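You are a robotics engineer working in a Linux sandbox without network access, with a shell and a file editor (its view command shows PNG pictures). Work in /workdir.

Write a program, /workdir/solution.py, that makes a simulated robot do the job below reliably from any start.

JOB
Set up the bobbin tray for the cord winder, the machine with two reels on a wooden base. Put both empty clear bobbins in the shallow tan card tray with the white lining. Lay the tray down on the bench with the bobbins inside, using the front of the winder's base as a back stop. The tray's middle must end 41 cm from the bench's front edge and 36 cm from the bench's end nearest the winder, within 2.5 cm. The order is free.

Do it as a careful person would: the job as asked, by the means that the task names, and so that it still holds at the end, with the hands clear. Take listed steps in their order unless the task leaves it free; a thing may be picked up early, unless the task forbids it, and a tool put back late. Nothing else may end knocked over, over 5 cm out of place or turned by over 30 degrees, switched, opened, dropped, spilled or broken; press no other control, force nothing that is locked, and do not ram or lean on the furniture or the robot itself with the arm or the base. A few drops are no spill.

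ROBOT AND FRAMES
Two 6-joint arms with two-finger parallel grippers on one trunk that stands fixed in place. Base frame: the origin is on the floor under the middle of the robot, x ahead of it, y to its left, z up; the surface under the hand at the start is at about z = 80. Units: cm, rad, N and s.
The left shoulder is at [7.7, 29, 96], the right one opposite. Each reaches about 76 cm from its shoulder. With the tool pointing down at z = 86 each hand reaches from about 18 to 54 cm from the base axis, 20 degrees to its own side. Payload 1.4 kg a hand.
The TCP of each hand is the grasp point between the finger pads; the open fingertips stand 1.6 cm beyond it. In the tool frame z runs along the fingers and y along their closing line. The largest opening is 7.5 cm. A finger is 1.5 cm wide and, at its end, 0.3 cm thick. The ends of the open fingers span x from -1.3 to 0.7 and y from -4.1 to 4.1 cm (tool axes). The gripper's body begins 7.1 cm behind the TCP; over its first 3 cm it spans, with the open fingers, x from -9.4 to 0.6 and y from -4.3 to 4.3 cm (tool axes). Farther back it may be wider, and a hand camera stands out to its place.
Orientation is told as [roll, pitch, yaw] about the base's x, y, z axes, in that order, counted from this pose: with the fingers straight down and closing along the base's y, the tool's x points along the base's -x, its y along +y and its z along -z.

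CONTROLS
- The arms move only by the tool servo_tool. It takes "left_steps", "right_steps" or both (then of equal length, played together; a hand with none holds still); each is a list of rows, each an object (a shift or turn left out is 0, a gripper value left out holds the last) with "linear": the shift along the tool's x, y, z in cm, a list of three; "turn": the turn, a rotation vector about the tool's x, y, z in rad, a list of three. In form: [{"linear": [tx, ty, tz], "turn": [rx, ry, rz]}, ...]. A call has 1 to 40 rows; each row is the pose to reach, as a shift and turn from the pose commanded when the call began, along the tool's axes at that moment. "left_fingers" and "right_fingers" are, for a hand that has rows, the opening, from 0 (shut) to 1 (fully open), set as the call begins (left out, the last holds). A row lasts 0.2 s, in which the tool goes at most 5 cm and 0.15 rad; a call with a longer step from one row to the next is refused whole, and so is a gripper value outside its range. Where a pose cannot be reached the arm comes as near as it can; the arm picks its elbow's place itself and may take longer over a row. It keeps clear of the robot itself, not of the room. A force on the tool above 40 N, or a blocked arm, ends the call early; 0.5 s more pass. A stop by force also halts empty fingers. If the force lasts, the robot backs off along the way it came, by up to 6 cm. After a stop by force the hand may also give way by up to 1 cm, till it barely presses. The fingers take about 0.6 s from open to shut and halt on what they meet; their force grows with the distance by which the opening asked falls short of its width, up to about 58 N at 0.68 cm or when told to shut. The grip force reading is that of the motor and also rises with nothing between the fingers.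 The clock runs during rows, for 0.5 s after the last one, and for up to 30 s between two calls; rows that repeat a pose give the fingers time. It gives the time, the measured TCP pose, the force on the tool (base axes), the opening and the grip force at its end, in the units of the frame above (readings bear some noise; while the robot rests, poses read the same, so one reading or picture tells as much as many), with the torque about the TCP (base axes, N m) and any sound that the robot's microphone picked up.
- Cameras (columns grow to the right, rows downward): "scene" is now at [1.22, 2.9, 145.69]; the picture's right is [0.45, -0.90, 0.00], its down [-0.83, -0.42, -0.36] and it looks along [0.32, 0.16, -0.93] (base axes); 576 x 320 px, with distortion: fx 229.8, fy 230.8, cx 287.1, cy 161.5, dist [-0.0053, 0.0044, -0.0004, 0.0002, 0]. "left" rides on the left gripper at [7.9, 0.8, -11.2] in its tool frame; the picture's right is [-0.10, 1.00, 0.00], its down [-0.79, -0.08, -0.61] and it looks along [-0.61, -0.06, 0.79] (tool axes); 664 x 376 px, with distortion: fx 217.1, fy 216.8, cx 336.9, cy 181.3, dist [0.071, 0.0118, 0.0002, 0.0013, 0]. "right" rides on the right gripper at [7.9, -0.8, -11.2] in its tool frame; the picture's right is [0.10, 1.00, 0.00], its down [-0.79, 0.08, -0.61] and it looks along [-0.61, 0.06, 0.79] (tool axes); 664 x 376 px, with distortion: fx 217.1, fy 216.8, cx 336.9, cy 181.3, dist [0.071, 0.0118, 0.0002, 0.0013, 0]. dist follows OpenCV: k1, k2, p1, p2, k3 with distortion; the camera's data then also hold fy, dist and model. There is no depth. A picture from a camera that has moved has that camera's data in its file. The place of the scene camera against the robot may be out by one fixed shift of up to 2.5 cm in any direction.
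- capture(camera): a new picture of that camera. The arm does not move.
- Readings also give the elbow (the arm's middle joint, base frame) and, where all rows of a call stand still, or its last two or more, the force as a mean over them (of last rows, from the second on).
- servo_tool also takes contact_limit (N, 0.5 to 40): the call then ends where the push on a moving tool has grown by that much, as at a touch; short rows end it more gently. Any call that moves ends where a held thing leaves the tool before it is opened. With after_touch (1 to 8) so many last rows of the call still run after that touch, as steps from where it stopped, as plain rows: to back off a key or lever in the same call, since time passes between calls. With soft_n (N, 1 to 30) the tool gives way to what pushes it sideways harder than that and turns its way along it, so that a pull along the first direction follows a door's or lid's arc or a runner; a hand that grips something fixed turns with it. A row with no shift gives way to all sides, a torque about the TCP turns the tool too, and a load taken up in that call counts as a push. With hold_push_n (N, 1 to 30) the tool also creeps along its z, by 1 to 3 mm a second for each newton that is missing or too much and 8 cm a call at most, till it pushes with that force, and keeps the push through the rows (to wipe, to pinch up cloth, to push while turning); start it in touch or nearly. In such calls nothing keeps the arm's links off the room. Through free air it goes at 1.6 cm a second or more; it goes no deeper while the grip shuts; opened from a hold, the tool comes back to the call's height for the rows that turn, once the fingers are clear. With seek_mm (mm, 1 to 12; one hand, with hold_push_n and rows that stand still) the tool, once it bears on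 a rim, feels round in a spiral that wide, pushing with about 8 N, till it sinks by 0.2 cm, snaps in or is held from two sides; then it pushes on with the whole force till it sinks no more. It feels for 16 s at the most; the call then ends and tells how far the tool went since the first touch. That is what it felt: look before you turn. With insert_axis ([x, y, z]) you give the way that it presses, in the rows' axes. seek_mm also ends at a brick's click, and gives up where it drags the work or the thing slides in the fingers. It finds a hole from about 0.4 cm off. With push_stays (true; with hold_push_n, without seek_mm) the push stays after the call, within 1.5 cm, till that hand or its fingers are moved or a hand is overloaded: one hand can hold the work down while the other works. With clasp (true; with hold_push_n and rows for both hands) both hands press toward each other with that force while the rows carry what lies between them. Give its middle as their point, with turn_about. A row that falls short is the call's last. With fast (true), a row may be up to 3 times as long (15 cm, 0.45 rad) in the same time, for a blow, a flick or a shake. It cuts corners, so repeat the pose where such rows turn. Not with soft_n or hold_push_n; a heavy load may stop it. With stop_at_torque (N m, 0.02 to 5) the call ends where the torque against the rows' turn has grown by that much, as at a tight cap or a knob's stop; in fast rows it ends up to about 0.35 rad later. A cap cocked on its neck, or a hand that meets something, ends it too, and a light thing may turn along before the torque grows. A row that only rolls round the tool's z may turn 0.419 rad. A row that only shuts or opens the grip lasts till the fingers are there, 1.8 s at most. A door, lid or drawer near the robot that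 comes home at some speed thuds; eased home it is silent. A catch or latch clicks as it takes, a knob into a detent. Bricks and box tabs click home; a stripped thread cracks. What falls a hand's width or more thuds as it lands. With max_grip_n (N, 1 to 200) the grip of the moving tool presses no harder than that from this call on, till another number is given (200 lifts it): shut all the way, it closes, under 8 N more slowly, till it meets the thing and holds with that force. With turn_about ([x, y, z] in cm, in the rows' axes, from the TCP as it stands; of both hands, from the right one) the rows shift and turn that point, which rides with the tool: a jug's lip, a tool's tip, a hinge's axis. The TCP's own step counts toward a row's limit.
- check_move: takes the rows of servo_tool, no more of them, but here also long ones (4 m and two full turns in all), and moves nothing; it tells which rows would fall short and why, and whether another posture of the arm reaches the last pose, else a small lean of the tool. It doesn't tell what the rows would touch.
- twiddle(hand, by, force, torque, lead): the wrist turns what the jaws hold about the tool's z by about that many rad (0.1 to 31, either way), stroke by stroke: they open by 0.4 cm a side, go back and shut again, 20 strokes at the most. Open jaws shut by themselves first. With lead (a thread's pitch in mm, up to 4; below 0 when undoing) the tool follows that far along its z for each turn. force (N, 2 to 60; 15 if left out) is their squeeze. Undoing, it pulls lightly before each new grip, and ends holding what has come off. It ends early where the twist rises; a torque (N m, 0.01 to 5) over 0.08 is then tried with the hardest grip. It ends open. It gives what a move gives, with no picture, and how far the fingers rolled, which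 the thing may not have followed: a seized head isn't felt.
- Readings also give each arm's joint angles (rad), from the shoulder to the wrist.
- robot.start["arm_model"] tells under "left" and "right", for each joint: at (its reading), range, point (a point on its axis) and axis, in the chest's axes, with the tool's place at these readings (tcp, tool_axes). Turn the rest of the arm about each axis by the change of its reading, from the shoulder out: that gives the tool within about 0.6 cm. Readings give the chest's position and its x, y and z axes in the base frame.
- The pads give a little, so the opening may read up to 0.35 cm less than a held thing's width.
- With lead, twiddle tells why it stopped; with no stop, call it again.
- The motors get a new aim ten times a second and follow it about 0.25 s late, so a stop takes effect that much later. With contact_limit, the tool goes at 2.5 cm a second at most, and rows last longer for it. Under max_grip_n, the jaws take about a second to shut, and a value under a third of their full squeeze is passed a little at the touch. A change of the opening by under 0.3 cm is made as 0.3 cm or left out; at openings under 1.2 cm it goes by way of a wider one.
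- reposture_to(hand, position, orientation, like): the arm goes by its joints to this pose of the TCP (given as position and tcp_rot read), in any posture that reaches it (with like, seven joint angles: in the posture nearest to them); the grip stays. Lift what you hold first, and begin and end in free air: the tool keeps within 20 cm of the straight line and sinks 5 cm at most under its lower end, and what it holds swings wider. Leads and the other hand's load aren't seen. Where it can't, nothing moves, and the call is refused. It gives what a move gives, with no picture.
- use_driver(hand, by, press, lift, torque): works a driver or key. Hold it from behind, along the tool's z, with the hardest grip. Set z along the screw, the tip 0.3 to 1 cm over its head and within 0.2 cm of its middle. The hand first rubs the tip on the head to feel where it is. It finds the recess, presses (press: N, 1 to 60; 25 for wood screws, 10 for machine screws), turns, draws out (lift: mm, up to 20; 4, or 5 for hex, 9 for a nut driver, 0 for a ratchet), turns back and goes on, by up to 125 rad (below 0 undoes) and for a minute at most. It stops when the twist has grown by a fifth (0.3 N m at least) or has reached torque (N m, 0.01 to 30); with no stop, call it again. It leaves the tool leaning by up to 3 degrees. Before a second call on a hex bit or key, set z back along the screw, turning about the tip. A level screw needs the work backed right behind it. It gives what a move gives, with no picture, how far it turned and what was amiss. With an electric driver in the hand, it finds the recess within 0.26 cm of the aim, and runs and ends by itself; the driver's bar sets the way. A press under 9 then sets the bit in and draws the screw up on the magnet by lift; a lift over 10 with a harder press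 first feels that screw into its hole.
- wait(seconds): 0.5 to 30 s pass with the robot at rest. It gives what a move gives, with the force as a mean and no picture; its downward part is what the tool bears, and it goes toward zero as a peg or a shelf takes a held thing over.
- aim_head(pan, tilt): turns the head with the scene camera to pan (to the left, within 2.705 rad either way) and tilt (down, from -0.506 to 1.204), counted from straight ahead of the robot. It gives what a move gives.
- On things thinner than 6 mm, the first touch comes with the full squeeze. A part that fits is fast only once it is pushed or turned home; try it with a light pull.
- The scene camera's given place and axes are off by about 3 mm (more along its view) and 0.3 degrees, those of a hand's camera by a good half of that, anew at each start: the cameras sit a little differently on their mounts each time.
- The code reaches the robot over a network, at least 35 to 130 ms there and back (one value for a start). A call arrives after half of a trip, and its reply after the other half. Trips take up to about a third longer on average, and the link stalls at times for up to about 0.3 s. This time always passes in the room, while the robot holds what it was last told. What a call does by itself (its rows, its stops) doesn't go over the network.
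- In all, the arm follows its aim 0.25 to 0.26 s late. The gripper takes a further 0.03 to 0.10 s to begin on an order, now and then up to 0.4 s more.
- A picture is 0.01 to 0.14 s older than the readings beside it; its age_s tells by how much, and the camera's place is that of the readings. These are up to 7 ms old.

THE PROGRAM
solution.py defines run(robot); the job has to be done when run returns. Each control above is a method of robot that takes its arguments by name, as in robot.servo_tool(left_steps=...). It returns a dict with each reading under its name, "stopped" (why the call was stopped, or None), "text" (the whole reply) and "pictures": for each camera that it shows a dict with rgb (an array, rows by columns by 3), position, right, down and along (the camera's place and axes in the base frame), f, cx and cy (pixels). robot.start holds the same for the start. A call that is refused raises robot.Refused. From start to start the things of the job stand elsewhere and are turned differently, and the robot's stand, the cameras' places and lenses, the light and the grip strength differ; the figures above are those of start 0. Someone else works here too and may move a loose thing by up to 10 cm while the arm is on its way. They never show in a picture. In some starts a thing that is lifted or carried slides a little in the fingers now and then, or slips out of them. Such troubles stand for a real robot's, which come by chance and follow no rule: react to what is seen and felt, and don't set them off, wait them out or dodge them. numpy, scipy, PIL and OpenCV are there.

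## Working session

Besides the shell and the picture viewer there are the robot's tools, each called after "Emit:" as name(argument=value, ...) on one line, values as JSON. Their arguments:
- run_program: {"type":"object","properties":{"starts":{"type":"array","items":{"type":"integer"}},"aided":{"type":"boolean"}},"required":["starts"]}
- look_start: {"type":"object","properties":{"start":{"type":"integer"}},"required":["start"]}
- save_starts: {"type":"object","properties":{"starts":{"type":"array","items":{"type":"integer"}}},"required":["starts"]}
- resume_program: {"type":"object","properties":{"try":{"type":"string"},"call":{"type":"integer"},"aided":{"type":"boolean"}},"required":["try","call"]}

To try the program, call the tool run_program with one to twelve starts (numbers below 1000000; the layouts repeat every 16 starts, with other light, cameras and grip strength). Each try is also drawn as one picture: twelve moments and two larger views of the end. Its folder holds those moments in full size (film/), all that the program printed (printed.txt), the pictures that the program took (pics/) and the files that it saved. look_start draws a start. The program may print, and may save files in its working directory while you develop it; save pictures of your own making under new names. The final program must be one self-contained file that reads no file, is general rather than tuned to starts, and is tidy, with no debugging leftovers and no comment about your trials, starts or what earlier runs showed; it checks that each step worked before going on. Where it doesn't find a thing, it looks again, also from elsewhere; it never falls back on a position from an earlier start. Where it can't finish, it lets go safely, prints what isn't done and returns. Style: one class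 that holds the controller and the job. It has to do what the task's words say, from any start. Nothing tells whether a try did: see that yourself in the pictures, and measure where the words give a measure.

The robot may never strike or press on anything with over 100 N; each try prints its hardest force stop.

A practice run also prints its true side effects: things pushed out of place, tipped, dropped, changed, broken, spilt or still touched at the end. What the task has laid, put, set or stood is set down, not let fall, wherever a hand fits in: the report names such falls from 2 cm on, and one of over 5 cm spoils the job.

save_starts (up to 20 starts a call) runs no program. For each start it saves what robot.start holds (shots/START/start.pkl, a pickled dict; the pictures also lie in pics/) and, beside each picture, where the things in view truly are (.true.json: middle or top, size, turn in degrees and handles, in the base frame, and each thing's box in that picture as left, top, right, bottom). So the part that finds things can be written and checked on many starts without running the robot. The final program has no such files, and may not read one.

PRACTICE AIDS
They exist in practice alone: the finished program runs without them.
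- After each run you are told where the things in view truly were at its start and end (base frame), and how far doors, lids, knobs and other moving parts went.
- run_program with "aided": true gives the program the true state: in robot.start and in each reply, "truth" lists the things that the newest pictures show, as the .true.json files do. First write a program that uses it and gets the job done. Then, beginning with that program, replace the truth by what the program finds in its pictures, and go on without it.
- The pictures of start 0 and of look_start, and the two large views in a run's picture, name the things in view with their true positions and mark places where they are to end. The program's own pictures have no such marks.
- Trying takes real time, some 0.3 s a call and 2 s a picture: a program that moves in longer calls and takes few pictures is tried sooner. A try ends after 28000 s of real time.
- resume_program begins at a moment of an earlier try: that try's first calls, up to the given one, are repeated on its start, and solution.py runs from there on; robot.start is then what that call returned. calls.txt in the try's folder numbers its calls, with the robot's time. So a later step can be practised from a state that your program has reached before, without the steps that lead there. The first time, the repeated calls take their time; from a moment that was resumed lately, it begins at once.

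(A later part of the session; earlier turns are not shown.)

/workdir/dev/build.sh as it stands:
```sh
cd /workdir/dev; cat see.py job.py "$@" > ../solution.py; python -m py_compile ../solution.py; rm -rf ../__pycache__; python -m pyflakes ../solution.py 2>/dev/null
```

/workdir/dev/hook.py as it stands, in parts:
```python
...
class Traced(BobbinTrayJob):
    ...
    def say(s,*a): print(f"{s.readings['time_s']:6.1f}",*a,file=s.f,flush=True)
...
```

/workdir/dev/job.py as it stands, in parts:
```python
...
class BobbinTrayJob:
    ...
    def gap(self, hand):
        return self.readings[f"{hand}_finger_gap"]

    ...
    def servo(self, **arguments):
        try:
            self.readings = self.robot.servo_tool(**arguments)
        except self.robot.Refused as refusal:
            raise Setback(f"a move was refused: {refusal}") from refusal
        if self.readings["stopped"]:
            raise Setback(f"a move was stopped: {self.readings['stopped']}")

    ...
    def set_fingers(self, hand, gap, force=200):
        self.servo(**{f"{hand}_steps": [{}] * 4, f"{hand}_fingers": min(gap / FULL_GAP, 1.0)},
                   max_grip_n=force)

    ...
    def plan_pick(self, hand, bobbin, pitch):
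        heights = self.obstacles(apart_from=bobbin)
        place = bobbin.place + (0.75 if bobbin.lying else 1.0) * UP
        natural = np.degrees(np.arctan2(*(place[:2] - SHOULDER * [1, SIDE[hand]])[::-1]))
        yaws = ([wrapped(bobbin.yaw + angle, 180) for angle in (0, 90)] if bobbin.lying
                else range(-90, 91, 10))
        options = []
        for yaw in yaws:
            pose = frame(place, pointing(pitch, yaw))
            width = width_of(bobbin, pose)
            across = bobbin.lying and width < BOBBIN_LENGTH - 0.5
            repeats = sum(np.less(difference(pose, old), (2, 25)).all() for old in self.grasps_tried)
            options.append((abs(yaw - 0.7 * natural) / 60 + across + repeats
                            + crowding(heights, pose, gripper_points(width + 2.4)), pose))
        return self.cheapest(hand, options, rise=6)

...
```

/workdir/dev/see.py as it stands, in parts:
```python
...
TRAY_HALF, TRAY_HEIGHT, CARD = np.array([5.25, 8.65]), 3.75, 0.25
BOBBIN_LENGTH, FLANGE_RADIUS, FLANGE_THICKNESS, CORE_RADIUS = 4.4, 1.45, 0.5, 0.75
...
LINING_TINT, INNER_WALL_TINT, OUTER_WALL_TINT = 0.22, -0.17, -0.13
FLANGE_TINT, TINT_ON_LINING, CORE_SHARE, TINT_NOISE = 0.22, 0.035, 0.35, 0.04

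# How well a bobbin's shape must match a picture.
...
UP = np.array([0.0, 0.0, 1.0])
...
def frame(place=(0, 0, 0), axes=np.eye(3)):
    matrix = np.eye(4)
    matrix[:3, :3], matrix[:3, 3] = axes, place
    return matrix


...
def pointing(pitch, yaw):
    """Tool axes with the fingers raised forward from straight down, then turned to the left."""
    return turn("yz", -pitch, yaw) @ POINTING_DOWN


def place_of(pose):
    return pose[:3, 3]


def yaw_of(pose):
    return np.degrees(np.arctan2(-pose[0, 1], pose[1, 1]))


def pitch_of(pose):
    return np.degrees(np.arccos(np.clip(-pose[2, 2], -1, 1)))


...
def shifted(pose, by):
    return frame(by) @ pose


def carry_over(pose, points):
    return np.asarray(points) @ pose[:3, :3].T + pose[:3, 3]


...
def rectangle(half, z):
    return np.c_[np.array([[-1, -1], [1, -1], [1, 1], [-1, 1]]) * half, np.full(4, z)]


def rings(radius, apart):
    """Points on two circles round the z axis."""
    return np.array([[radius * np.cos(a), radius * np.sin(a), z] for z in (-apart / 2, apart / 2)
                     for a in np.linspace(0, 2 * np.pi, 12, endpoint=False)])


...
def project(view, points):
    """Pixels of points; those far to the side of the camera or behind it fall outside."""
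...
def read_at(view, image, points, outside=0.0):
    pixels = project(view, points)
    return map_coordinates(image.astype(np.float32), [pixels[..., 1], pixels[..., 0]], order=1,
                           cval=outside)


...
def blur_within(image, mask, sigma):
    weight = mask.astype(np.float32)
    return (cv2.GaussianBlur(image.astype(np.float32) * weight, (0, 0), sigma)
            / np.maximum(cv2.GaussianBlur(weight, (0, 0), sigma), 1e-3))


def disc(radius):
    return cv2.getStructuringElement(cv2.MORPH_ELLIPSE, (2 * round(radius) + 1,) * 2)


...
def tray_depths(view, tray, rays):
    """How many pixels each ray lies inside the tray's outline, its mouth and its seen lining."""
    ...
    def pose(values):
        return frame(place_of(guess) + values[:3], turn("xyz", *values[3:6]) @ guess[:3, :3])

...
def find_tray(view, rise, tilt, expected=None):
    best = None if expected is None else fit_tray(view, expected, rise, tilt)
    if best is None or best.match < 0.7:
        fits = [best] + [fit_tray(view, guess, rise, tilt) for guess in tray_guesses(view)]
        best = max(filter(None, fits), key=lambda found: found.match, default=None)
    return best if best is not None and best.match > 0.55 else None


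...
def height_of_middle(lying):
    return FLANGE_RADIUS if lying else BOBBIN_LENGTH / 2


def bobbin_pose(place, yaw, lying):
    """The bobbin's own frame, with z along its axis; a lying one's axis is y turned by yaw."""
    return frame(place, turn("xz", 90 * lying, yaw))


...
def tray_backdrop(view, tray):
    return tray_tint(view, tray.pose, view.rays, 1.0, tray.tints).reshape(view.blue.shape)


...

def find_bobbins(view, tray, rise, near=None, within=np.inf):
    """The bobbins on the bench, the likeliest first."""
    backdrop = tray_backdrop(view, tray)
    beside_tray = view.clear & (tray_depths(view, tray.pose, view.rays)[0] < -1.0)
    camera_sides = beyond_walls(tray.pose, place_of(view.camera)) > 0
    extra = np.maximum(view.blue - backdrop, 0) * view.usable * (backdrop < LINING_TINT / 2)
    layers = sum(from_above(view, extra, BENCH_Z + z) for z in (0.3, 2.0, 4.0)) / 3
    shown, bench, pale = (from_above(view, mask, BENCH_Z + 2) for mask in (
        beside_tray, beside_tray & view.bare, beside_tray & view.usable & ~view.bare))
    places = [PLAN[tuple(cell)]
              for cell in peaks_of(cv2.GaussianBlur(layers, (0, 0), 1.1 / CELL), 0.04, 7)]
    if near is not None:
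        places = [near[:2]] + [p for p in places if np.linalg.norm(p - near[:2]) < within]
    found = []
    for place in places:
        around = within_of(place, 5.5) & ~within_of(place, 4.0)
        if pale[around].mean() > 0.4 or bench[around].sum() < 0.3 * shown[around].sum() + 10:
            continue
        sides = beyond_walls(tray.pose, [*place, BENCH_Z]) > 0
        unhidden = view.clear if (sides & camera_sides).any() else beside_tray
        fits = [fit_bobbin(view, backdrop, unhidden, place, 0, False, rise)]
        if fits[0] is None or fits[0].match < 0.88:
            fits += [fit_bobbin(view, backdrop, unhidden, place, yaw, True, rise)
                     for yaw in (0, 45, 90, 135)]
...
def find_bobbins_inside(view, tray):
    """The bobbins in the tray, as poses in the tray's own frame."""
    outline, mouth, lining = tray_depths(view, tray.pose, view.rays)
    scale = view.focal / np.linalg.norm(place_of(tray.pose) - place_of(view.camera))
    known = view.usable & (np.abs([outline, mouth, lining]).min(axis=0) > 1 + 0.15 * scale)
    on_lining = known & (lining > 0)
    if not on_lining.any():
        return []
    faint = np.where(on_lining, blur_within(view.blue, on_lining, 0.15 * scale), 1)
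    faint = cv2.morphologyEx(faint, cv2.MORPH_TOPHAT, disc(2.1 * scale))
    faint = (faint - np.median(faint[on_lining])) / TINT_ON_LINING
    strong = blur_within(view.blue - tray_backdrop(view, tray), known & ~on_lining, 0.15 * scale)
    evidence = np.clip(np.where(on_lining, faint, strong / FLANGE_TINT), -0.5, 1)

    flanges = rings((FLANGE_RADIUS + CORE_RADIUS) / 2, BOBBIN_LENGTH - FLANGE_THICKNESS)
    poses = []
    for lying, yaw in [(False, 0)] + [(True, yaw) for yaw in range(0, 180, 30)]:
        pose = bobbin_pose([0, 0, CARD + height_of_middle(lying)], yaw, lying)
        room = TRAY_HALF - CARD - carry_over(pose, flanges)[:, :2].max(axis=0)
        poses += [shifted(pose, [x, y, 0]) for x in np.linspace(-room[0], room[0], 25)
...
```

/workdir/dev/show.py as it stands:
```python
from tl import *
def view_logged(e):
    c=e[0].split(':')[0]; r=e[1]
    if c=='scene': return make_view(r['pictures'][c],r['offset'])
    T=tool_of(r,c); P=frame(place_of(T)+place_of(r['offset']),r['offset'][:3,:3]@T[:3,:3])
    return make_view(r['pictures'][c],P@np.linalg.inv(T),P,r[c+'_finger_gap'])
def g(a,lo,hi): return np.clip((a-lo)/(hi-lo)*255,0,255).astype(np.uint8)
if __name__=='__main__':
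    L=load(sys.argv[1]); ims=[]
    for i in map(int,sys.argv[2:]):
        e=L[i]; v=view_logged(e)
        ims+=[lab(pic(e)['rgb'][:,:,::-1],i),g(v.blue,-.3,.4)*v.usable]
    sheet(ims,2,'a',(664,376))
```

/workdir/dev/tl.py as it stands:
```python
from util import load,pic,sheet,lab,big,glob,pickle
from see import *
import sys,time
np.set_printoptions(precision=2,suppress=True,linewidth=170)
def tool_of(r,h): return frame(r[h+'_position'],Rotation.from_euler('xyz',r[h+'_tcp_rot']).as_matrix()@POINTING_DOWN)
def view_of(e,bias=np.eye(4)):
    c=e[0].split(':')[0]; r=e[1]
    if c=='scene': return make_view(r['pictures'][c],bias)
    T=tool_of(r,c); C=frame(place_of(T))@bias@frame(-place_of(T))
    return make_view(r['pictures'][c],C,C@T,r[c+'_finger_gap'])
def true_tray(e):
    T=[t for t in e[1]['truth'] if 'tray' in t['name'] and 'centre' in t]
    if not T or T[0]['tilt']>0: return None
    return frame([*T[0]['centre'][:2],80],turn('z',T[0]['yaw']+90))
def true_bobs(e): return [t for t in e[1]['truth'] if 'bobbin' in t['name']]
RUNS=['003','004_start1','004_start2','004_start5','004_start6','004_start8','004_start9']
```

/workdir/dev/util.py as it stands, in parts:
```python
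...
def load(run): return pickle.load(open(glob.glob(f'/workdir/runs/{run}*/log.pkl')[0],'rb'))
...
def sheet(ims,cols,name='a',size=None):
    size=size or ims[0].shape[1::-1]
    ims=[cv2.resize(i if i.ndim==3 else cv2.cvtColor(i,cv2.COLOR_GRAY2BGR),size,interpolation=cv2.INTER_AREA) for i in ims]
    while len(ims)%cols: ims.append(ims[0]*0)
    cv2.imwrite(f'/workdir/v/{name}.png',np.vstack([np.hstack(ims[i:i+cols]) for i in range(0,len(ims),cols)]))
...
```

```bash
cd /workdir/dev; cut -c1-190 ../runs/010_start0/trace.txt
```

```text
  77.5 [52.23 12.25 88.24] 2.74
  77.5 look 0 left go<run bobbin[40.4 -6.3 82.5]y-77.0t0 bobbin[49.7 12.  87.3]y40.0t1 tray[40.7 -2.9 81.9]y-90.0t0
  78.3 [50.85 10.51 88.14] 2.74
  78.3 look 1 left go<run bobbin[40.4 -6.3 82.5]y-77.0t0 bobbin[48.3 10.2 87.2]y41.0t1 tray[40.7 -2.9 81.9]y-90.0t0
  79.2 [49.59  8.74 88.23] 2.72
  79.2 look 2 left go<run bobbin[40.4 -6.3 82.5]y-77.0t0 bobbin[47.1  8.6 87.5]y42.0t1 tray[40.7 -2.9 81.9]y-90.0t0
  80.1 [48.25  7.03 88.19] 2.72
  80.1 look 3 left go<run bobbin[40.4 -6.3 82.5]y-77.0t0 bobbin[45.8  6.9 87.4]y43.0t1 tray[40.7 -2.9 81.9]y-90.0t0
  80.9 [46.85  5.4  88.12] 2.72
  80.9 look 4 left go<run bobbin[40.4 -6.3 82.5]y-77.0t0 bobbin[44.4  5.3 87.4]y44.0t1 tray[40.7 -2.9 81.9]y-90.0t0
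  81.8 [45.65  3.63 88.12] 2.72
  81.8 look 5 left go<run bobbin[40.4 -6.3 82.5]y-77.0t0 bobbin[43.2  3.7 87.4]y46.0t1 tray[40.7 -2.9 81.9]y-90.0t0
  82.7 [44.16  1.97 88.05] 2.72
  82.7 look 6 left go<run bobbin[40.4 -6.3 82.5]y-77.0t0 bobbin[41.8  2.  87.3]y47.0t2 tray[40.7 -2.9 81.9]y-90.0t0
  83.5 [42.83  0.23 88.26] 2.72
  83.5 look 7 left go<run bobbin[40.4 -6.3 82.5]y-77.0t0 bobbin[40.5  0.3 87.5]y48.0t2 tray[40.7 -2.9 81.9]y-90.0t0
```

```bash
cd /workdir/dev; cat > mkdata.py <<'E'
from show import *
import os
D=pickle.load(open('inside.pkl','rb')) if os.path.exists('inside.pkl') else {}
for a in sys.argv[1:]:
  for d in sorted(glob.glob(f'/workdir/runs/{a}*')):
    n=d.split('/')[-1]; L=load(n); last=None
    for i,e in enumerate(L):
        if 'calibrate' in e[0] and e[1][e[0].split(':')[0]+'_position'][2]>93 and e[1]['truth']:
            T=true_tray(e)
            if T is None: continue
            B=[(carry_over(np.linalg.inv(T),t['centre']),t['tilt']) for t in true_bobs(e)]
            B=[b for b in B if (np.abs(b[0][:2])<TRAY_HALF).all()]
            key=(e[0],len(B),round(T[0,3]))
            if key==last: continue
            last=key
            v=view_logged(e); tr=find_tray(v,1.5,6,e[1]['tray'])
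            if tr is None: continue
            if tr.pose[0,0]*T[0,0]<0: B=[(b*[-1,-1,1],t) for b,t in B]
            u=project(v,carry_over(tr.pose,np.vstack([rectangle(TRAY_HALF+2,0),rectangle(TRAY_HALF+2,6)])))
            x0,y0=np.maximum(u.min(0),0).astype(int); x1,y1=u.max(0).astype(int); w=np.s_[y0:y1,x0:x1]
            for k,val in vars(v).items():
                if isinstance(val,np.ndarray) and val.shape[:2]==(376,664): setattr(v,k,val[w].copy())
            v.lens=v.lens-[[0,0,x0],[0,0,y0],[0,0,0]]; v.rgb=pic(e)['rgb'][w].copy()
            D[n,i]=(v,tr,B)
pickle.dump(D,open('inside.pkl','wb')); print(len(D))
E
time python mkdata.py 005 006 008; cat > t10.py <<'E'
from show import *
D=pickle.load(open('inside.pkl','rb')); ims=[]
for k,(v,tr,B) in list(D.items()):
    if len(B)<int(sys.argv[1]): continue
    l=v.light-np.median(v.light[tray_depths(v,tr.pose,v.rays)[2]>0])
    ims+=[lab(cv2.resize(g(l,-.6,.3),(260,170)),f"{k[0][2:]}"),cv2.resize(g(v.blue,.1,.35),(260,170))]
sheet(ims[:54],6)
E
python t10.py 2
```

```text
52
real	0m11.155s
user	0m10.930s
sys	0m0.373s
```

View /workdir/v/a.png

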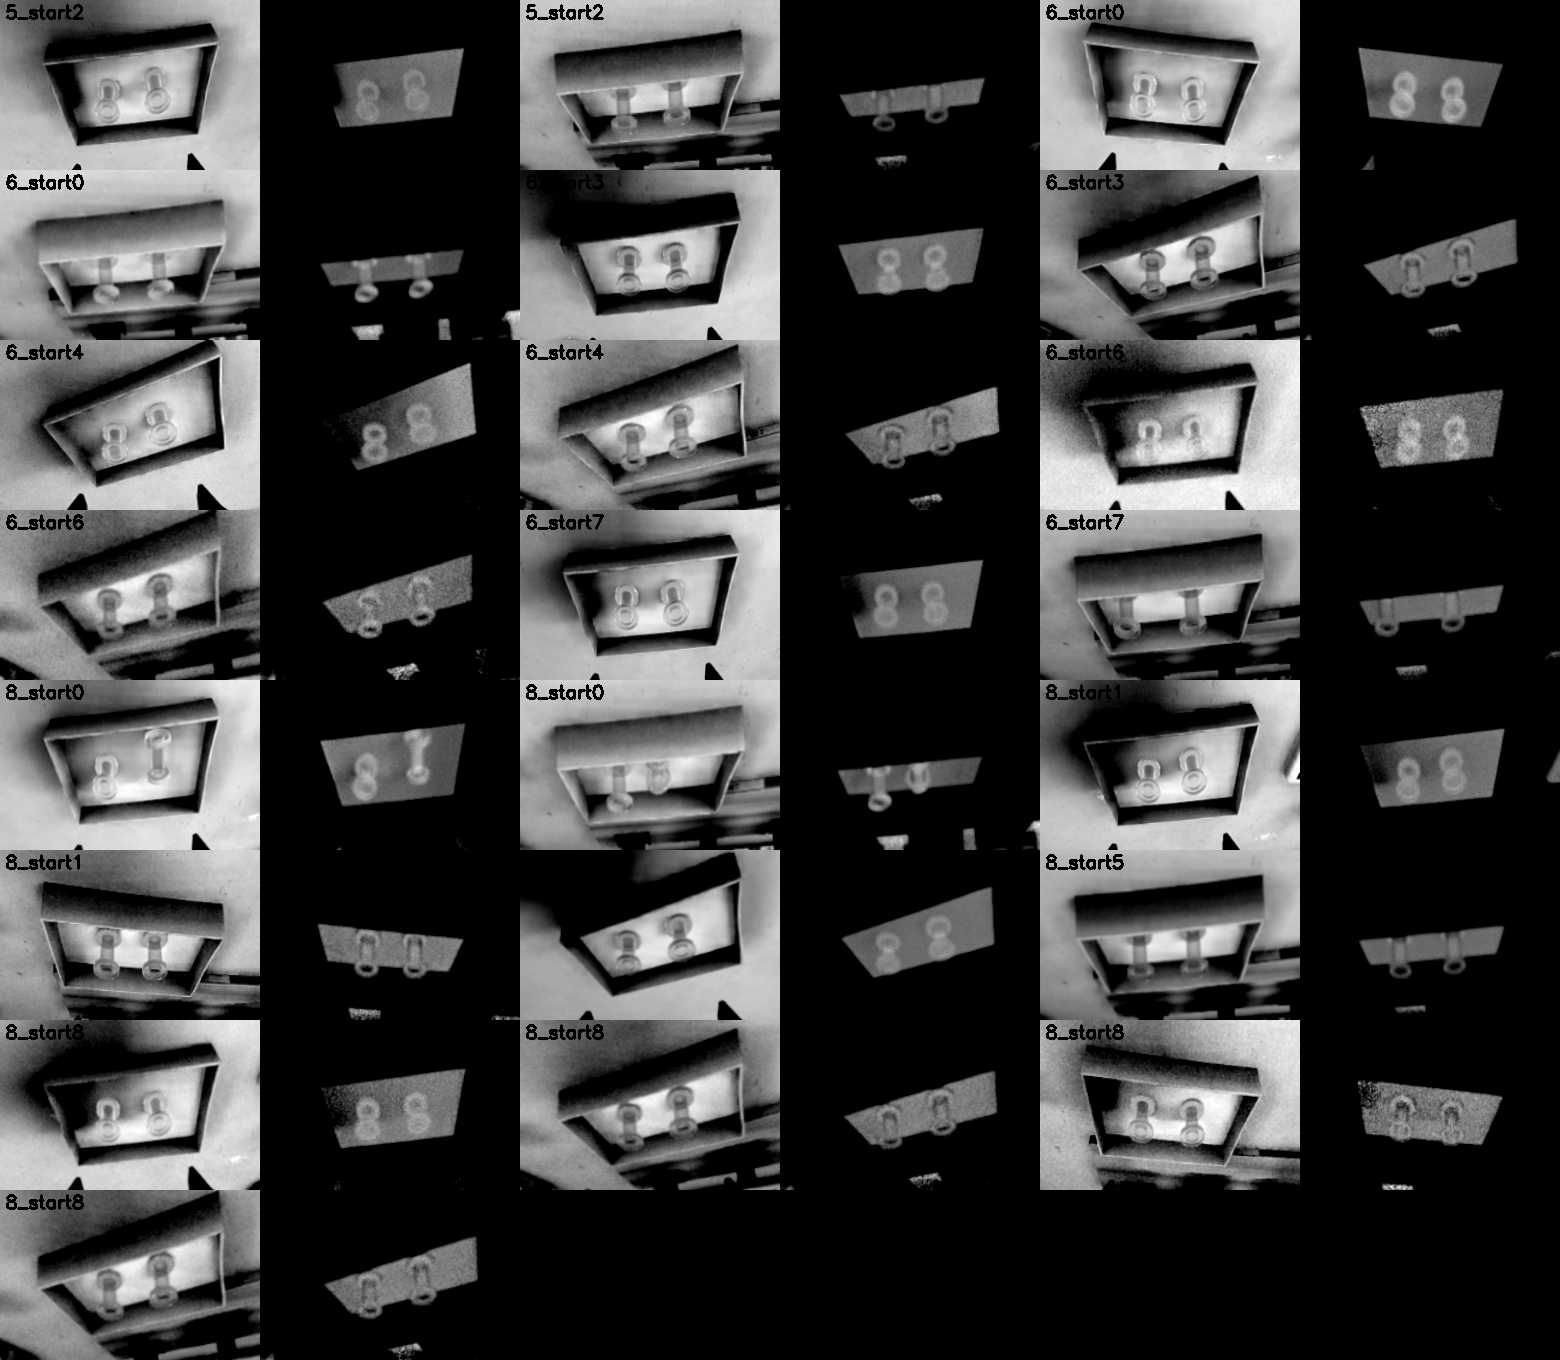

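```bash
cd /workdir/dev; cat > t11.py <<'E'
from show import *
D=pickle.load(open('inside.pkl','rb'))
flanges = rings((FLANGE_RADIUS + CORE_RADIUS) / 2, BOBBIN_LENGTH - FLANGE_THICKNESS)
poses = []
for lying, yaw in [(False, 0)] + [(True, yaw) for yaw in range(0, 180, 30)]:
    pose = bobbin_pose([0, 0, CARD + height_of_middle(lying)], yaw, lying)
    room = TRAY_HALF - CARD - carry_over(pose, flanges)[:, :2].max(axis=0)
    poses += [shifted(pose, [x, y, 0]) for x in np.linspace(-room[0], room[0], 25) for y in np.linspace(-room[1], room[1], 45)]
poses = np.array(poses)
def inside(view,tray,dark=0.3,core=0,wall=FLANGE_TINT,tint=0.035,n=3):
    outline, mouth, lining = tray_depths(view, tray.pose, view.rays)
    scale = view.focal / np.linalg.norm(place_of(tray.pose) - place_of(view.camera))
    known = view.usable & (np.abs([outline, mouth, lining]).min(axis=0) > 1 + 0.15 * scale)
    on_lining = known & (lining > 0)
    def spots(image):
        image=np.where(on_lining, blur_within(image, on_lining, 0.15 * scale), 9)
        image=cv2.morphologyEx(image, cv2.MORPH_TOPHAT, disc(2.1 * scale))
        return image-np.median(image[on_lining])
    faint=spots(view.blue)/tint+spots(-view.light)/dark
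    strong = blur_within(view.blue - tray_backdrop(view, tray), known & ~on_lining, 0.15 * scale)
    evidence = np.clip(np.where(on_lining, faint, strong / wall), -0.5, 1)
    pts=np.vstack([flanges,np.c_[np.zeros((core,2)),np.linspace(-1.4,1.4,core)]])
    points = carry_over(tray.pose, pts @ poses[:, :3, :3].transpose(0, 2, 1)+ poses[:, None, :3, 3])
    weight = np.where(points[..., 2] > place_of(tray.pose)[2] + TRAY_HEIGHT,read_at(view, known, points), read_at(view, known & (mouth > 0), points))
    found, free = [], np.ones(len(poses), bool)
    while len(found) < n:
        score = free * (weight * read_at(view, evidence, points)).sum(axis=1) / (weight.sum(axis=1) + 4)
        best = (score * (1 + 0.2 * poses[:, 2, 2])).argmax()
        found.append((poses[best],score[best]))
        free &= np.linalg.norm(poses[:, :2, 3] - poses[best, :2, 3], axis=1) > 1.8 * FLANGE_RADIUS
        hull = cv2.convexHull(project(view, points[best]).astype(np.int32))
        cv2.fillConvexPoly(evidence, hull, 0)
        cv2.polylines(evidence, [hull], True, 0, int(scale))
    return found
for kw in eval(sys.argv[1]):
    T=[];F=[];E=[]
    for k,(v,tr,B) in D.items():
        f=inside(v,tr,n=len(B)+1,**kw)
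        T+=[s for p,s in f[:-1]]; F.append(f[-1][1])
        E+=[min(np.linalg.norm(place_of(p)[:2]-b[:2]) for b,t in B) for p,s in f[:-1]]
    print(kw,'true',np.sort(T)[:6],'false',np.sort(F)[::-1][:6],'err',np.sort(E)[::-1][:5])
E
time python t11.py "[dict(dark=99),dict(dark=.3),dict(dark=.5),dict(dark=.3,core=5),dict(dark=.5,core=5),dict(dark=.4,core=5,wall=.17),dict(dark=.4,wall=.17,tint=.028)]"
```

```text
{'dark': 99} true [0.39 0.41 0.42 0.44 0.45 0.48] false [0.38 0.29 0.24 0.22 0.21 0.2 ] err [2.68 2.06 0.76 0.58 0.58]
{'dark': 0.3} true [0.58 0.6  0.63 0.65 0.66 0.66] false [0.55 0.44 0.42 0.41 0.4  0.4 ] err [2.68 1.87 0.77 0.66 0.58]
{'dark': 0.5} true [0.52 0.56 0.59 0.6  0.61 0.62] false [0.4  0.36 0.3  0.3  0.3  0.27] err [2.68 1.87 0.77 0.76 0.66]
{'dark': 0.3, 'core': 5} true [0.59 0.63 0.63 0.67 0.68 0.69] false [0.46 0.42 0.39 0.37 0.34 0.33] err [2.68 0.9  0.76 0.67 0.58]
{'dark': 0.5, 'core': 5} true [0.57 0.59 0.6  0.6  0.62 0.63] false [0.42 0.31 0.27 0.27 0.27 0.27] err [2.68 0.9  0.76 0.67 0.58]
{'dark': 0.4, 'core': 5, 'wall': 0.17} true [0.58 0.61 0.62 0.63 0.66 0.66] false [0.44 0.4  0.33 0.32 0.3  0.29] err [2.68 0.9  0.8  0.78 0.76]
{'dark': 0.4, 'wall': 0.17, 'tint': 0.028} true [0.57 0.61 0.63 0.64 0.65 0.66] false [0.47 0.41 0.41 0.37 0.37 0.33] err [2.68 1.87 0.9  0.8  0.77]
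real	0m35.282s
user	0m29.737s
sys	0m5.732s
```

```bash
cd /workdir/dev; python - <<'E'
s=open('see.py').read()
def rep(a,b):
    global s
    assert s.count(a)==1,(s.count(a),a)
    s=s.replace(a,b)
rep("""    faint = np.where(on_lining, blur_within(view.blue, on_lining, 0.15 * scale), 1)
    faint = cv2.morphologyEx(faint, cv2.MORPH_TOPHAT, disc(2.1 * scale))
    faint = (faint - np.median(faint[on_lining])) / TINT_ON_LINING
""","""
    def spots(image):
        image = np.where(on_lining, blur_within(image, on_lining, 0.15 * scale), 9)
        image = cv2.morphologyEx(image, cv2.MORPH_TOPHAT, disc(2.1 * scale))
        return image - np.median(image[on_lining])

    faint = spots(view.blue) / TINT_ON_LINING + spots(-view.light) / SHADE_ON_LINING
""")
rep("""    poses = np.array(poses)
    points = carry_over(tray.pose, flanges @ poses""","""    poses = np.array(poses)
    shape = np.vstack([flanges, np.outer(np.linspace(-1.4, 1.4, 5), UP)])
    points = carry_over(tray.pose, shape @ poses""")
rep("""FLANGE_TINT, TINT_ON_LINING, CORE_SHARE, TINT_NOISE = 0.22, 0.035, 0.35, 0.04
""","""FLANGE_TINT, CORE_SHARE, TINT_NOISE = 0.22, 0.35, 0.04
TINT_ON_LINING, SHADE_ON_LINING = 0.035, 0.5  # how much bluer or darker a bobbin makes the lining
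""")
rep("""    if near is not None:
        places = [near[:2]] + [p for p in places if np.linalg.norm(p - near[:2]) < within]
    found = []
    for place in places:
""","""    places = [place for place in places if np.linalg.norm(place - near[:2]) < within]
    found = []
    for place in [near[:2]] + places:
""")
rep("""def find_bobbins(view, tray, rise, near=None, within=np.inf):
    \"\"\"The bobbins on the bench, the likeliest first.\"\"\"""","""def find_bobbins(view, tray, rise, near=np.array([30.0, 0.0]), within=55.0):
    \"\"\"The bobbins on the bench round a place, the likeliest first.\"\"\"""")
open('see.py','w').write(s)
s=open('job.py').read()
rep("""        place = bobbin.place + (0.75 if bobbin.lying else 1.0) * UP
""","""        place = bobbin.place + (0.75 if bobbin.lying else 1.7) * UP  # a flange amid the pads
""")
open('job.py','w').write(s)
E
cat > sc_drop.py <<'E'

def scenario(j):
    # a held bobbin falls out in mid-carry, once for each bobbin
    g=j.glide; st={'n':0}
    def glide(hand,target,speed):
        who=j.who(2)
        if who.startswith('carry_bobbin') and speed==2.0 and st['n']<2 and j.gap(hand)>1:
            st['n']+=1
            p=j.pose(hand); d=place_of(target)-place_of(p)
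            share=np.random.default_rng(int(abs(d[0])*1000)).choice([0.15,0.3,0.8,1.0])
            g(hand,frame(place_of(p)+share*d+[0,0,.5],pointing(pitch_of(p)+15,yaw_of(p))),speed)
            j.servo(**{hand+'_steps':[{'linear':[0.5*k,0,0]} for k in range(1,5)],hand+'_fingers':0.5})
            j.set_fingers(hand,0,15); j.say('DROPPED',share)
        g(hand,target,speed)
    j.glide=glide
E
sh build.sh hook.py sc_drop.py
```

```text
(no output)
```

Emit:
run_program(starts=[9,10,11,12], aided=true)

```text
start 9: the program ran to its end; ended at 255 s after 157 calls; force stops 0; side effects: none; picture: runs/011_start9/film.png
truly, at the start (base frame, cm): empty bobbin middle [45.3, -13.6, 82.2], turned 142.0 degrees; kraft sample tray top [38.3, -1.4, 80.2], turned -90.0 degrees; empty bobbin middle [43.4, 13.6, 82.2], turned -54.0 degrees; kraft sample tray middle [38.3, -1.4, 81.9], turned -90.0 degrees; packing bench middle [68.8, -65.0, 40.0], turned -90.0 degrees; calculator middle [33.0, 25.0, 81.0], turned -96.0 degrees; order card middle [35.0, -55.0, 80.0], turned -90.0 degrees; rubber stamp middle [45.0, 28.0, 83.9], turned -82.0 degrees; wrapped lilac spool middle [52.7, -45.8, 81.4], turned 174.0 degrees; wrapped coral spool middle [53.8, -41.4, 81.4], turned 72.0 degrees; marker pen middle [37.0, -75.0, 80.9], turned -90.0 degrees; wrapped dusky rose spool middle [54.9, -59.2, 81.5], turned -17.0 degrees; bead jar middle [59.0, 28.0, 84.6], turned -80.0 degrees; clear pack of orange cord middle [58.7, -48.6, 81.5], turned -90.0 degrees; wrapped ivory spool middle [55.4, -30.6, 81.4], turned 46.0 degrees; blossom twin pack middle [58.5, -36.1, 81.4], turned -52.0 degrees
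truly, at the end (base frame, cm): empty bobbin middle [65.0, -1.7, 82.5], turned 89.0 degrees; kraft sample tray top [65.1, -0.7, 80.2], turned -90.0 degrees; empty bobbin middle [64.5, 3.4, 82.5], turned -44.0 degrees; kraft sample tray middle [65.1, -0.7, 81.9], turned -90.0 degrees; packing bench middle [68.8, -65.0, 40.0], turned -90.0 degrees; calculator middle [33.0, 25.0, 81.0], turned -96.0 degrees; rubber stamp middle [45.0, 28.0, 83.9], turned -82.0 degrees; order card middle [35.0, -55.0, 80.0], turned -90.0 degrees; wrapped lilac spool middle [52.7, -45.8, 81.4], turned 174.0 degrees; wrapped coral spool middle [53.8, -41.4, 81.4], turned 72.0 degrees; bead jar lid middle [59.0, 28.0, 88.9], turned -80.0 degrees; wrapped ivory spool middle [55.4, -30.6, 81.4], turned 46.0 degrees; bead jar middle [59.0, 28.0, 84.6], turned -80.0 degrees; blossom twin pack middle [58.5, -36.1, 81.4], turned -52.0 degrees; blue cord cone middle [60.5, -25.0, 86.2], turned -90.0 degrees; clear pack of orange cord middle [58.7, -48.6, 81.5], turned -90.0 degrees
truly, parts that move: counter reset button slides from 0 (shut) to 2 (open) mm: -0 at the start, -0 to -0 on the way, -0 at the end; winder crank turns from 0 (shut) to 360 (open) degrees: 0 at the start, 0 to 0 on the way, 0 at the end; supply reel crank turns from 0 (shut) to 360 (open) degrees: 0 at the start, 0 to 0 on the way, 0 at the end
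Setback: the right hand doesn't hold what it should (gap 0.0 cm).
Setback: no bobbin is where one was expected.
Setback: the right hand doesn't hold what it should (gap 0.0 cm).
Done: both bobbins are in the tray, 1.1 cm from the asked place.

start 10: the program ran to its end; ended at 842 s after 499 calls; force stops 0; side effects: bobbin on the floor; picture: runs/011_start10/film.png
truly, at the start (base frame, cm): empty bobbin middle [40.8, -22.6, 82.2], turned -104.0 degrees; kraft sample tray top [32.9, -6.9, 80.2], turned -90.0 degrees; empty bobbin middle [41.1, 9.1, 82.2], turned 93.0 degrees; kraft sample tray middle [32.9, -6.9, 81.9], turned -90.0 degrees; packing bench middle [63.8, -70.0, 40.0], turned -90.0 degrees; calculator middle [28.0, 20.0, 81.0], turned -96.0 degrees; rubber stamp middle [40.0, 23.0, 83.9], turned -82.0 degrees; blue cord cone middle [55.5, -30.0, 86.2], turned -90.0 degrees; wrapped ivory spool middle [50.4, -35.7, 81.4], turned 46.0 degrees; bead jar lid middle [54.0, 23.0, 88.9], turned -80.0 degrees; blossom twin pack middle [53.5, -41.1, 81.4], turned -52.0 degrees; wrapped coral spool middle [48.8, -46.4, 81.4], turned 72.0 degrees; bead jar middle [54.0, 23.0, 84.6], turned -80.0 degrees; wrapped lilac spool middle [47.7, -50.9, 81.4], turned 174.0 degrees; camel twin pack middle [60.9, -40.3, 81.4], turned -52.0 degrees; rose twin pack middle [61.9, -41.9, 84.3], turned -167.0 degrees
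truly, at the end (base frame, cm): empty bobbin middle [32.8, -9.9, 82.5], turned -114.0 degrees; kraft sample tray top [32.9, -6.9, 80.2], turned -90.0 degrees; kraft sample tray middle [32.9, -6.9, 81.9], turned -90.0 degrees; packing bench middle [63.8, -70.0, 40.0], turned -90.0 degrees; calculator middle [28.0, 20.0, 81.0], turned -96.0 degrees; rubber stamp middle [40.0, 23.0, 83.9], turned -82.0 degrees; wrapped coral spool middle [48.8, -46.4, 81.4], turned 72.0 degrees; order card middle [30.0, -60.0, 80.0], turned -90.0 degrees; wrapped ivory spool middle [50.4, -35.7, 81.4], turned 46.0 degrees; wrapped lilac spool middle [47.7, -50.9, 81.4], turned 174.0 degrees; bead jar lid middle [54.0, 23.0, 88.9], turned -80.0 degrees; blossom twin pack middle [53.5, -41.1, 81.4], turned -52.0 degrees; blue cord cone middle [55.5, -30.0, 86.2], turned -90.0 degrees; bead jar middle [54.0, 23.0, 84.6], turned -80.0 degrees; clear pack of orange cord middle [53.7, -53.6, 81.5], turned -90.0 degrees; rose twin pack middle [61.9, -41.9, 84.3], turned -167.0 degrees
truly, parts that move: counter reset button slides from 0 (shut) to 2 (open) mm: -0 at the start, -0 to -0 on the way, -0 at the end; supply reel crank turns from 0 (shut) to 360 (open) degrees: 0 at the start, 0 to 0 on the way, 0 at the end; winder crank turns from 0 (shut) to 360 (open) degrees: 0 at the start, 0 to 0 on the way, 0 at the end
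Setback: the left hand doesn't hold what it should (gap 0.0 cm).
Setback: the left hand doesn't hold what it should (gap 0.0 cm).
Setback: a move was stopped: stopped in row 1 (left hand): the held thing left the tool; the commanded pose is now the measured one.
Setback: the left hand stayed 2.6 cm short of a pose.
Setback: the left hand stayed 2.7 cm short of a pose.
Setback: the left hand stayed 2.5 cm short of a pose.
Setback: the left hand stayed 2.7 cm short of a pose.
Setback: the left hand stayed 2.6 cm short of a pose.
Setback: the left hand stayed 2.7 cm short of a pose.
Setback: the left hand stayed 2.6 cm short of a pose.
Setback: the left hand stayed 2.7 cm short of a pose.
Setback: the left hand stayed 2.6 cm short of a pose.
Setback: the left hand stayed 2.7 cm short of a pose.
Not done: 1 of the 2 bobbins seen in the tray.
Not done: the tray is not at its place against the winder's base.

start 11: the program ran to its end; ended at 427 s after 266 calls; force stops 0; side effects: none; picture: runs/011_start11/film.png
truly, at the start (base frame, cm): empty bobbin middle [41.2, -22.8, 82.2], turned -74.0 degrees; kraft sample tray top [33.6, -1.6, 80.2], turned -90.0 degrees; empty bobbin middle [39.0, 14.2, 82.2], turned -14.0 degrees; kraft sample tray middle [33.6, -1.6, 81.9], turned -90.0 degrees; packing bench middle [63.8, -60.0, 40.0], turned -90.0 degrees; order card middle [30.0, -50.0, 80.0], turned -90.0 degrees; calculator middle [28.0, 30.0, 81.0], turned -96.0 degrees; rubber stamp middle [40.0, 33.0, 83.9], turned -82.0 degrees; wrapped lilac spool middle [47.7, -40.9, 81.4], turned 174.0 degrees; marker pen middle [32.0, -70.0, 80.9], turned -90.0 degrees; wrapped dusky rose spool middle [49.9, -54.2, 81.5], turned -17.0 degrees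; wrapped coral spool middle [48.8, -36.4, 81.4], turned 72.0 degrees; bead jar lid middle [54.0, 33.0, 88.9], turned -80.0 degrees; clear pack of orange cord middle [53.7, -43.6, 81.5], turned -90.0 degrees; bead jar middle [54.0, 33.0, 84.6], turned -80.0 degrees; wrapped plum spool middle [54.6, -55.4, 81.5], turned -111.0 degrees
truly, at the end (base frame, cm): empty bobbin middle [32.8, -4.9, 81.7], turned -90.0 degrees; kraft sample tray top [33.5, -2.8, 80.2], turned -90.0 degrees; empty bobbin middle [33.1, 0.6, 81.7], turned -91.0 degrees; kraft sample tray middle [33.6, -2.8, 81.9], turned -90.0 degrees; packing bench middle [63.8, -60.0, 40.0], turned -90.0 degrees; calculator middle [28.0, 30.0, 81.0], turned -96.0 degrees; rubber stamp middle [40.0, 33.0, 83.9], turned -82.0 degrees; order card middle [30.0, -50.0, 80.0], turned -90.0 degrees; wrapped lilac spool middle [47.7, -40.9, 81.4], turned 174.0 degrees; wrapped coral spool middle [48.8, -36.4, 81.4], turned 72.0 degrees; bead jar lid middle [54.0, 33.0, 88.9], turned -80.0 degrees; bead jar middle [54.0, 33.0, 84.6], turned -80.0 degrees; wrapped ivory spool middle [50.4, -25.7, 81.4], turned 46.0 degrees; blossom twin pack middle [53.5, -31.1, 81.4], turned -52.0 degrees; clear pack of orange cord middle [53.7, -43.6, 81.5], turned -90.0 degrees; wrapped dusky rose spool middle [49.9, -54.2, 81.5], turned -17.0 degrees
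truly, parts that move: winder crank turns from 0 (shut) to 360 (open) degrees: 0 at the start, 0 to 0 on the way, 0 at the end; counter reset button slides from 0 (shut) to 2 (open) mm: -0 at the start, -0 to -0 on the way, -0 at the end; supply reel crank turns from 0 (shut) to 360 (open) degrees: 0 at the start, 0 to 0 on the way, 0 at the end
Setback: the right hand doesn't hold what it should (gap 0.0 cm).
Setback: the left hand doesn't hold what it should (gap 0.0 cm).
Setback: the left hand stayed 2.3 cm short of a pose.
Setback: the left hand stayed 2.3 cm short of a pose.
Setback: the left hand stayed 2.3 cm short of a pose.
Setback: the left hand stayed 2.3 cm short of a pose.
Setback: the left hand stayed 2.3 cm short of a pose.
Setback: the left hand stayed 2.4 cm short of a pose.
Setback: the left hand stayed 2.3 cm short of a pose.
Setback: the left hand stayed 2.3 cm short of a pose.
Setback: the left hand stayed 2.3 cm short of a pose.
Setback: the left hand stayed 2.4 cm short of a pose.
Not done: the tray is not at its place against the winder's base.

start 12: the program ran to its end; ended at 198 s after 119 calls; force stops 0; side effects: none; picture: runs/011_start12/film.png
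truly, at the start (base frame, cm): empty bobbin middle [45.3, -30.8, 82.2], turned 86.0 degrees; kraft sample tray top [38.5, -13.7, 80.2], turned -90.0 degrees; empty bobbin middle [48.8, 6.5, 82.2], turned -68.0 degrees; kraft sample tray middle [38.5, -13.7, 81.9], turned -90.0 degrees; packing bench middle [68.8, -70.0, 40.0], turned -90.0 degrees; calculator middle [33.0, 20.0, 81.0], turned -96.0 degrees; rubber stamp middle [45.0, 23.0, 83.9], turned -82.0 degrees; wrapped ivory spool middle [55.4, -35.7, 81.4], turned 46.0 degrees; blue cord cone middle [60.5, -30.0, 86.2], turned -90.0 degrees; wrapped coral spool middle [53.8, -46.4, 81.4], turned 72.0 degrees; blossom twin pack middle [58.5, -41.1, 81.4], turned -52.0 degrees; bead jar lid middle [59.0, 23.0, 88.9], turned -80.0 degrees; wrapped lilac spool middle [52.7, -50.9, 81.4], turned 174.0 degrees; bead jar middle [59.0, 23.0, 84.6], turned -80.0 degrees; order card middle [35.0, -60.0, 80.0], turned -90.0 degrees; camel twin pack middle [65.9, -40.3, 81.4], turned -52.0 degrees
truly, at the end (base frame, cm): empty bobbin middle [64.3, -9.4, 82.5], turned 84.0 degrees; kraft sample tray top [64.9, -6.5, 80.2], turned -91.0 degrees; empty bobbin middle [62.8, -2.5, 82.5], turned -69.0 degrees; kraft sample tray middle [65.0, -6.5, 81.9], turned -91.0 degrees; packing bench middle [68.8, -70.0, 40.0], turned -90.0 degrees; calculator middle [33.0, 20.0, 81.0], turned -96.0 degrees; rubber stamp middle [45.0, 23.0, 83.9], turned -82.0 degrees; order card middle [35.0, -60.0, 80.0], turned -90.0 degrees; wrapped coral spool middle [53.8, -46.4, 81.4], turned 72.0 degrees; wrapped lilac spool middle [52.7, -50.9, 81.4], turned 174.0 degrees; wrapped ivory spool middle [55.4, -35.7, 81.4], turned 46.0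 degrees; bead jar lid middle [59.0, 23.0, 88.9], turned -80.0 degrees; blossom twin pack middle [58.5, -41.1, 81.4], turned -52.0 degrees; blue cord cone middle [60.5, -30.0, 86.2], turned -90.0 degrees; bead jar middle [59.0, 23.0, 84.6], turned -80.0 degrees; clear pack of orange cord middle [58.7, -53.6, 81.5], turned -90.0 degrees
truly, parts that move: counter reset button slides from 0 (shut) to 2 (open) mm: -0 at the start, -0 to -0 on the way, -0 at the end; supply reel crank turns from 0 (shut) to 360 (open) degrees: 0 at the start, 0 to 0 on the way, 0 at the end; winder crank turns from 0 (shut) to 360 (open) degrees: 0 at the start, 0 to 0 on the way, 0 at the end
Setback: the left hand doesn't hold what it should (gap 0.0 cm).
Setback: the right hand doesn't hold what it should (gap 0.0 cm).
Done: both bobbins are in the tray, 1.1 cm from the asked place.
```

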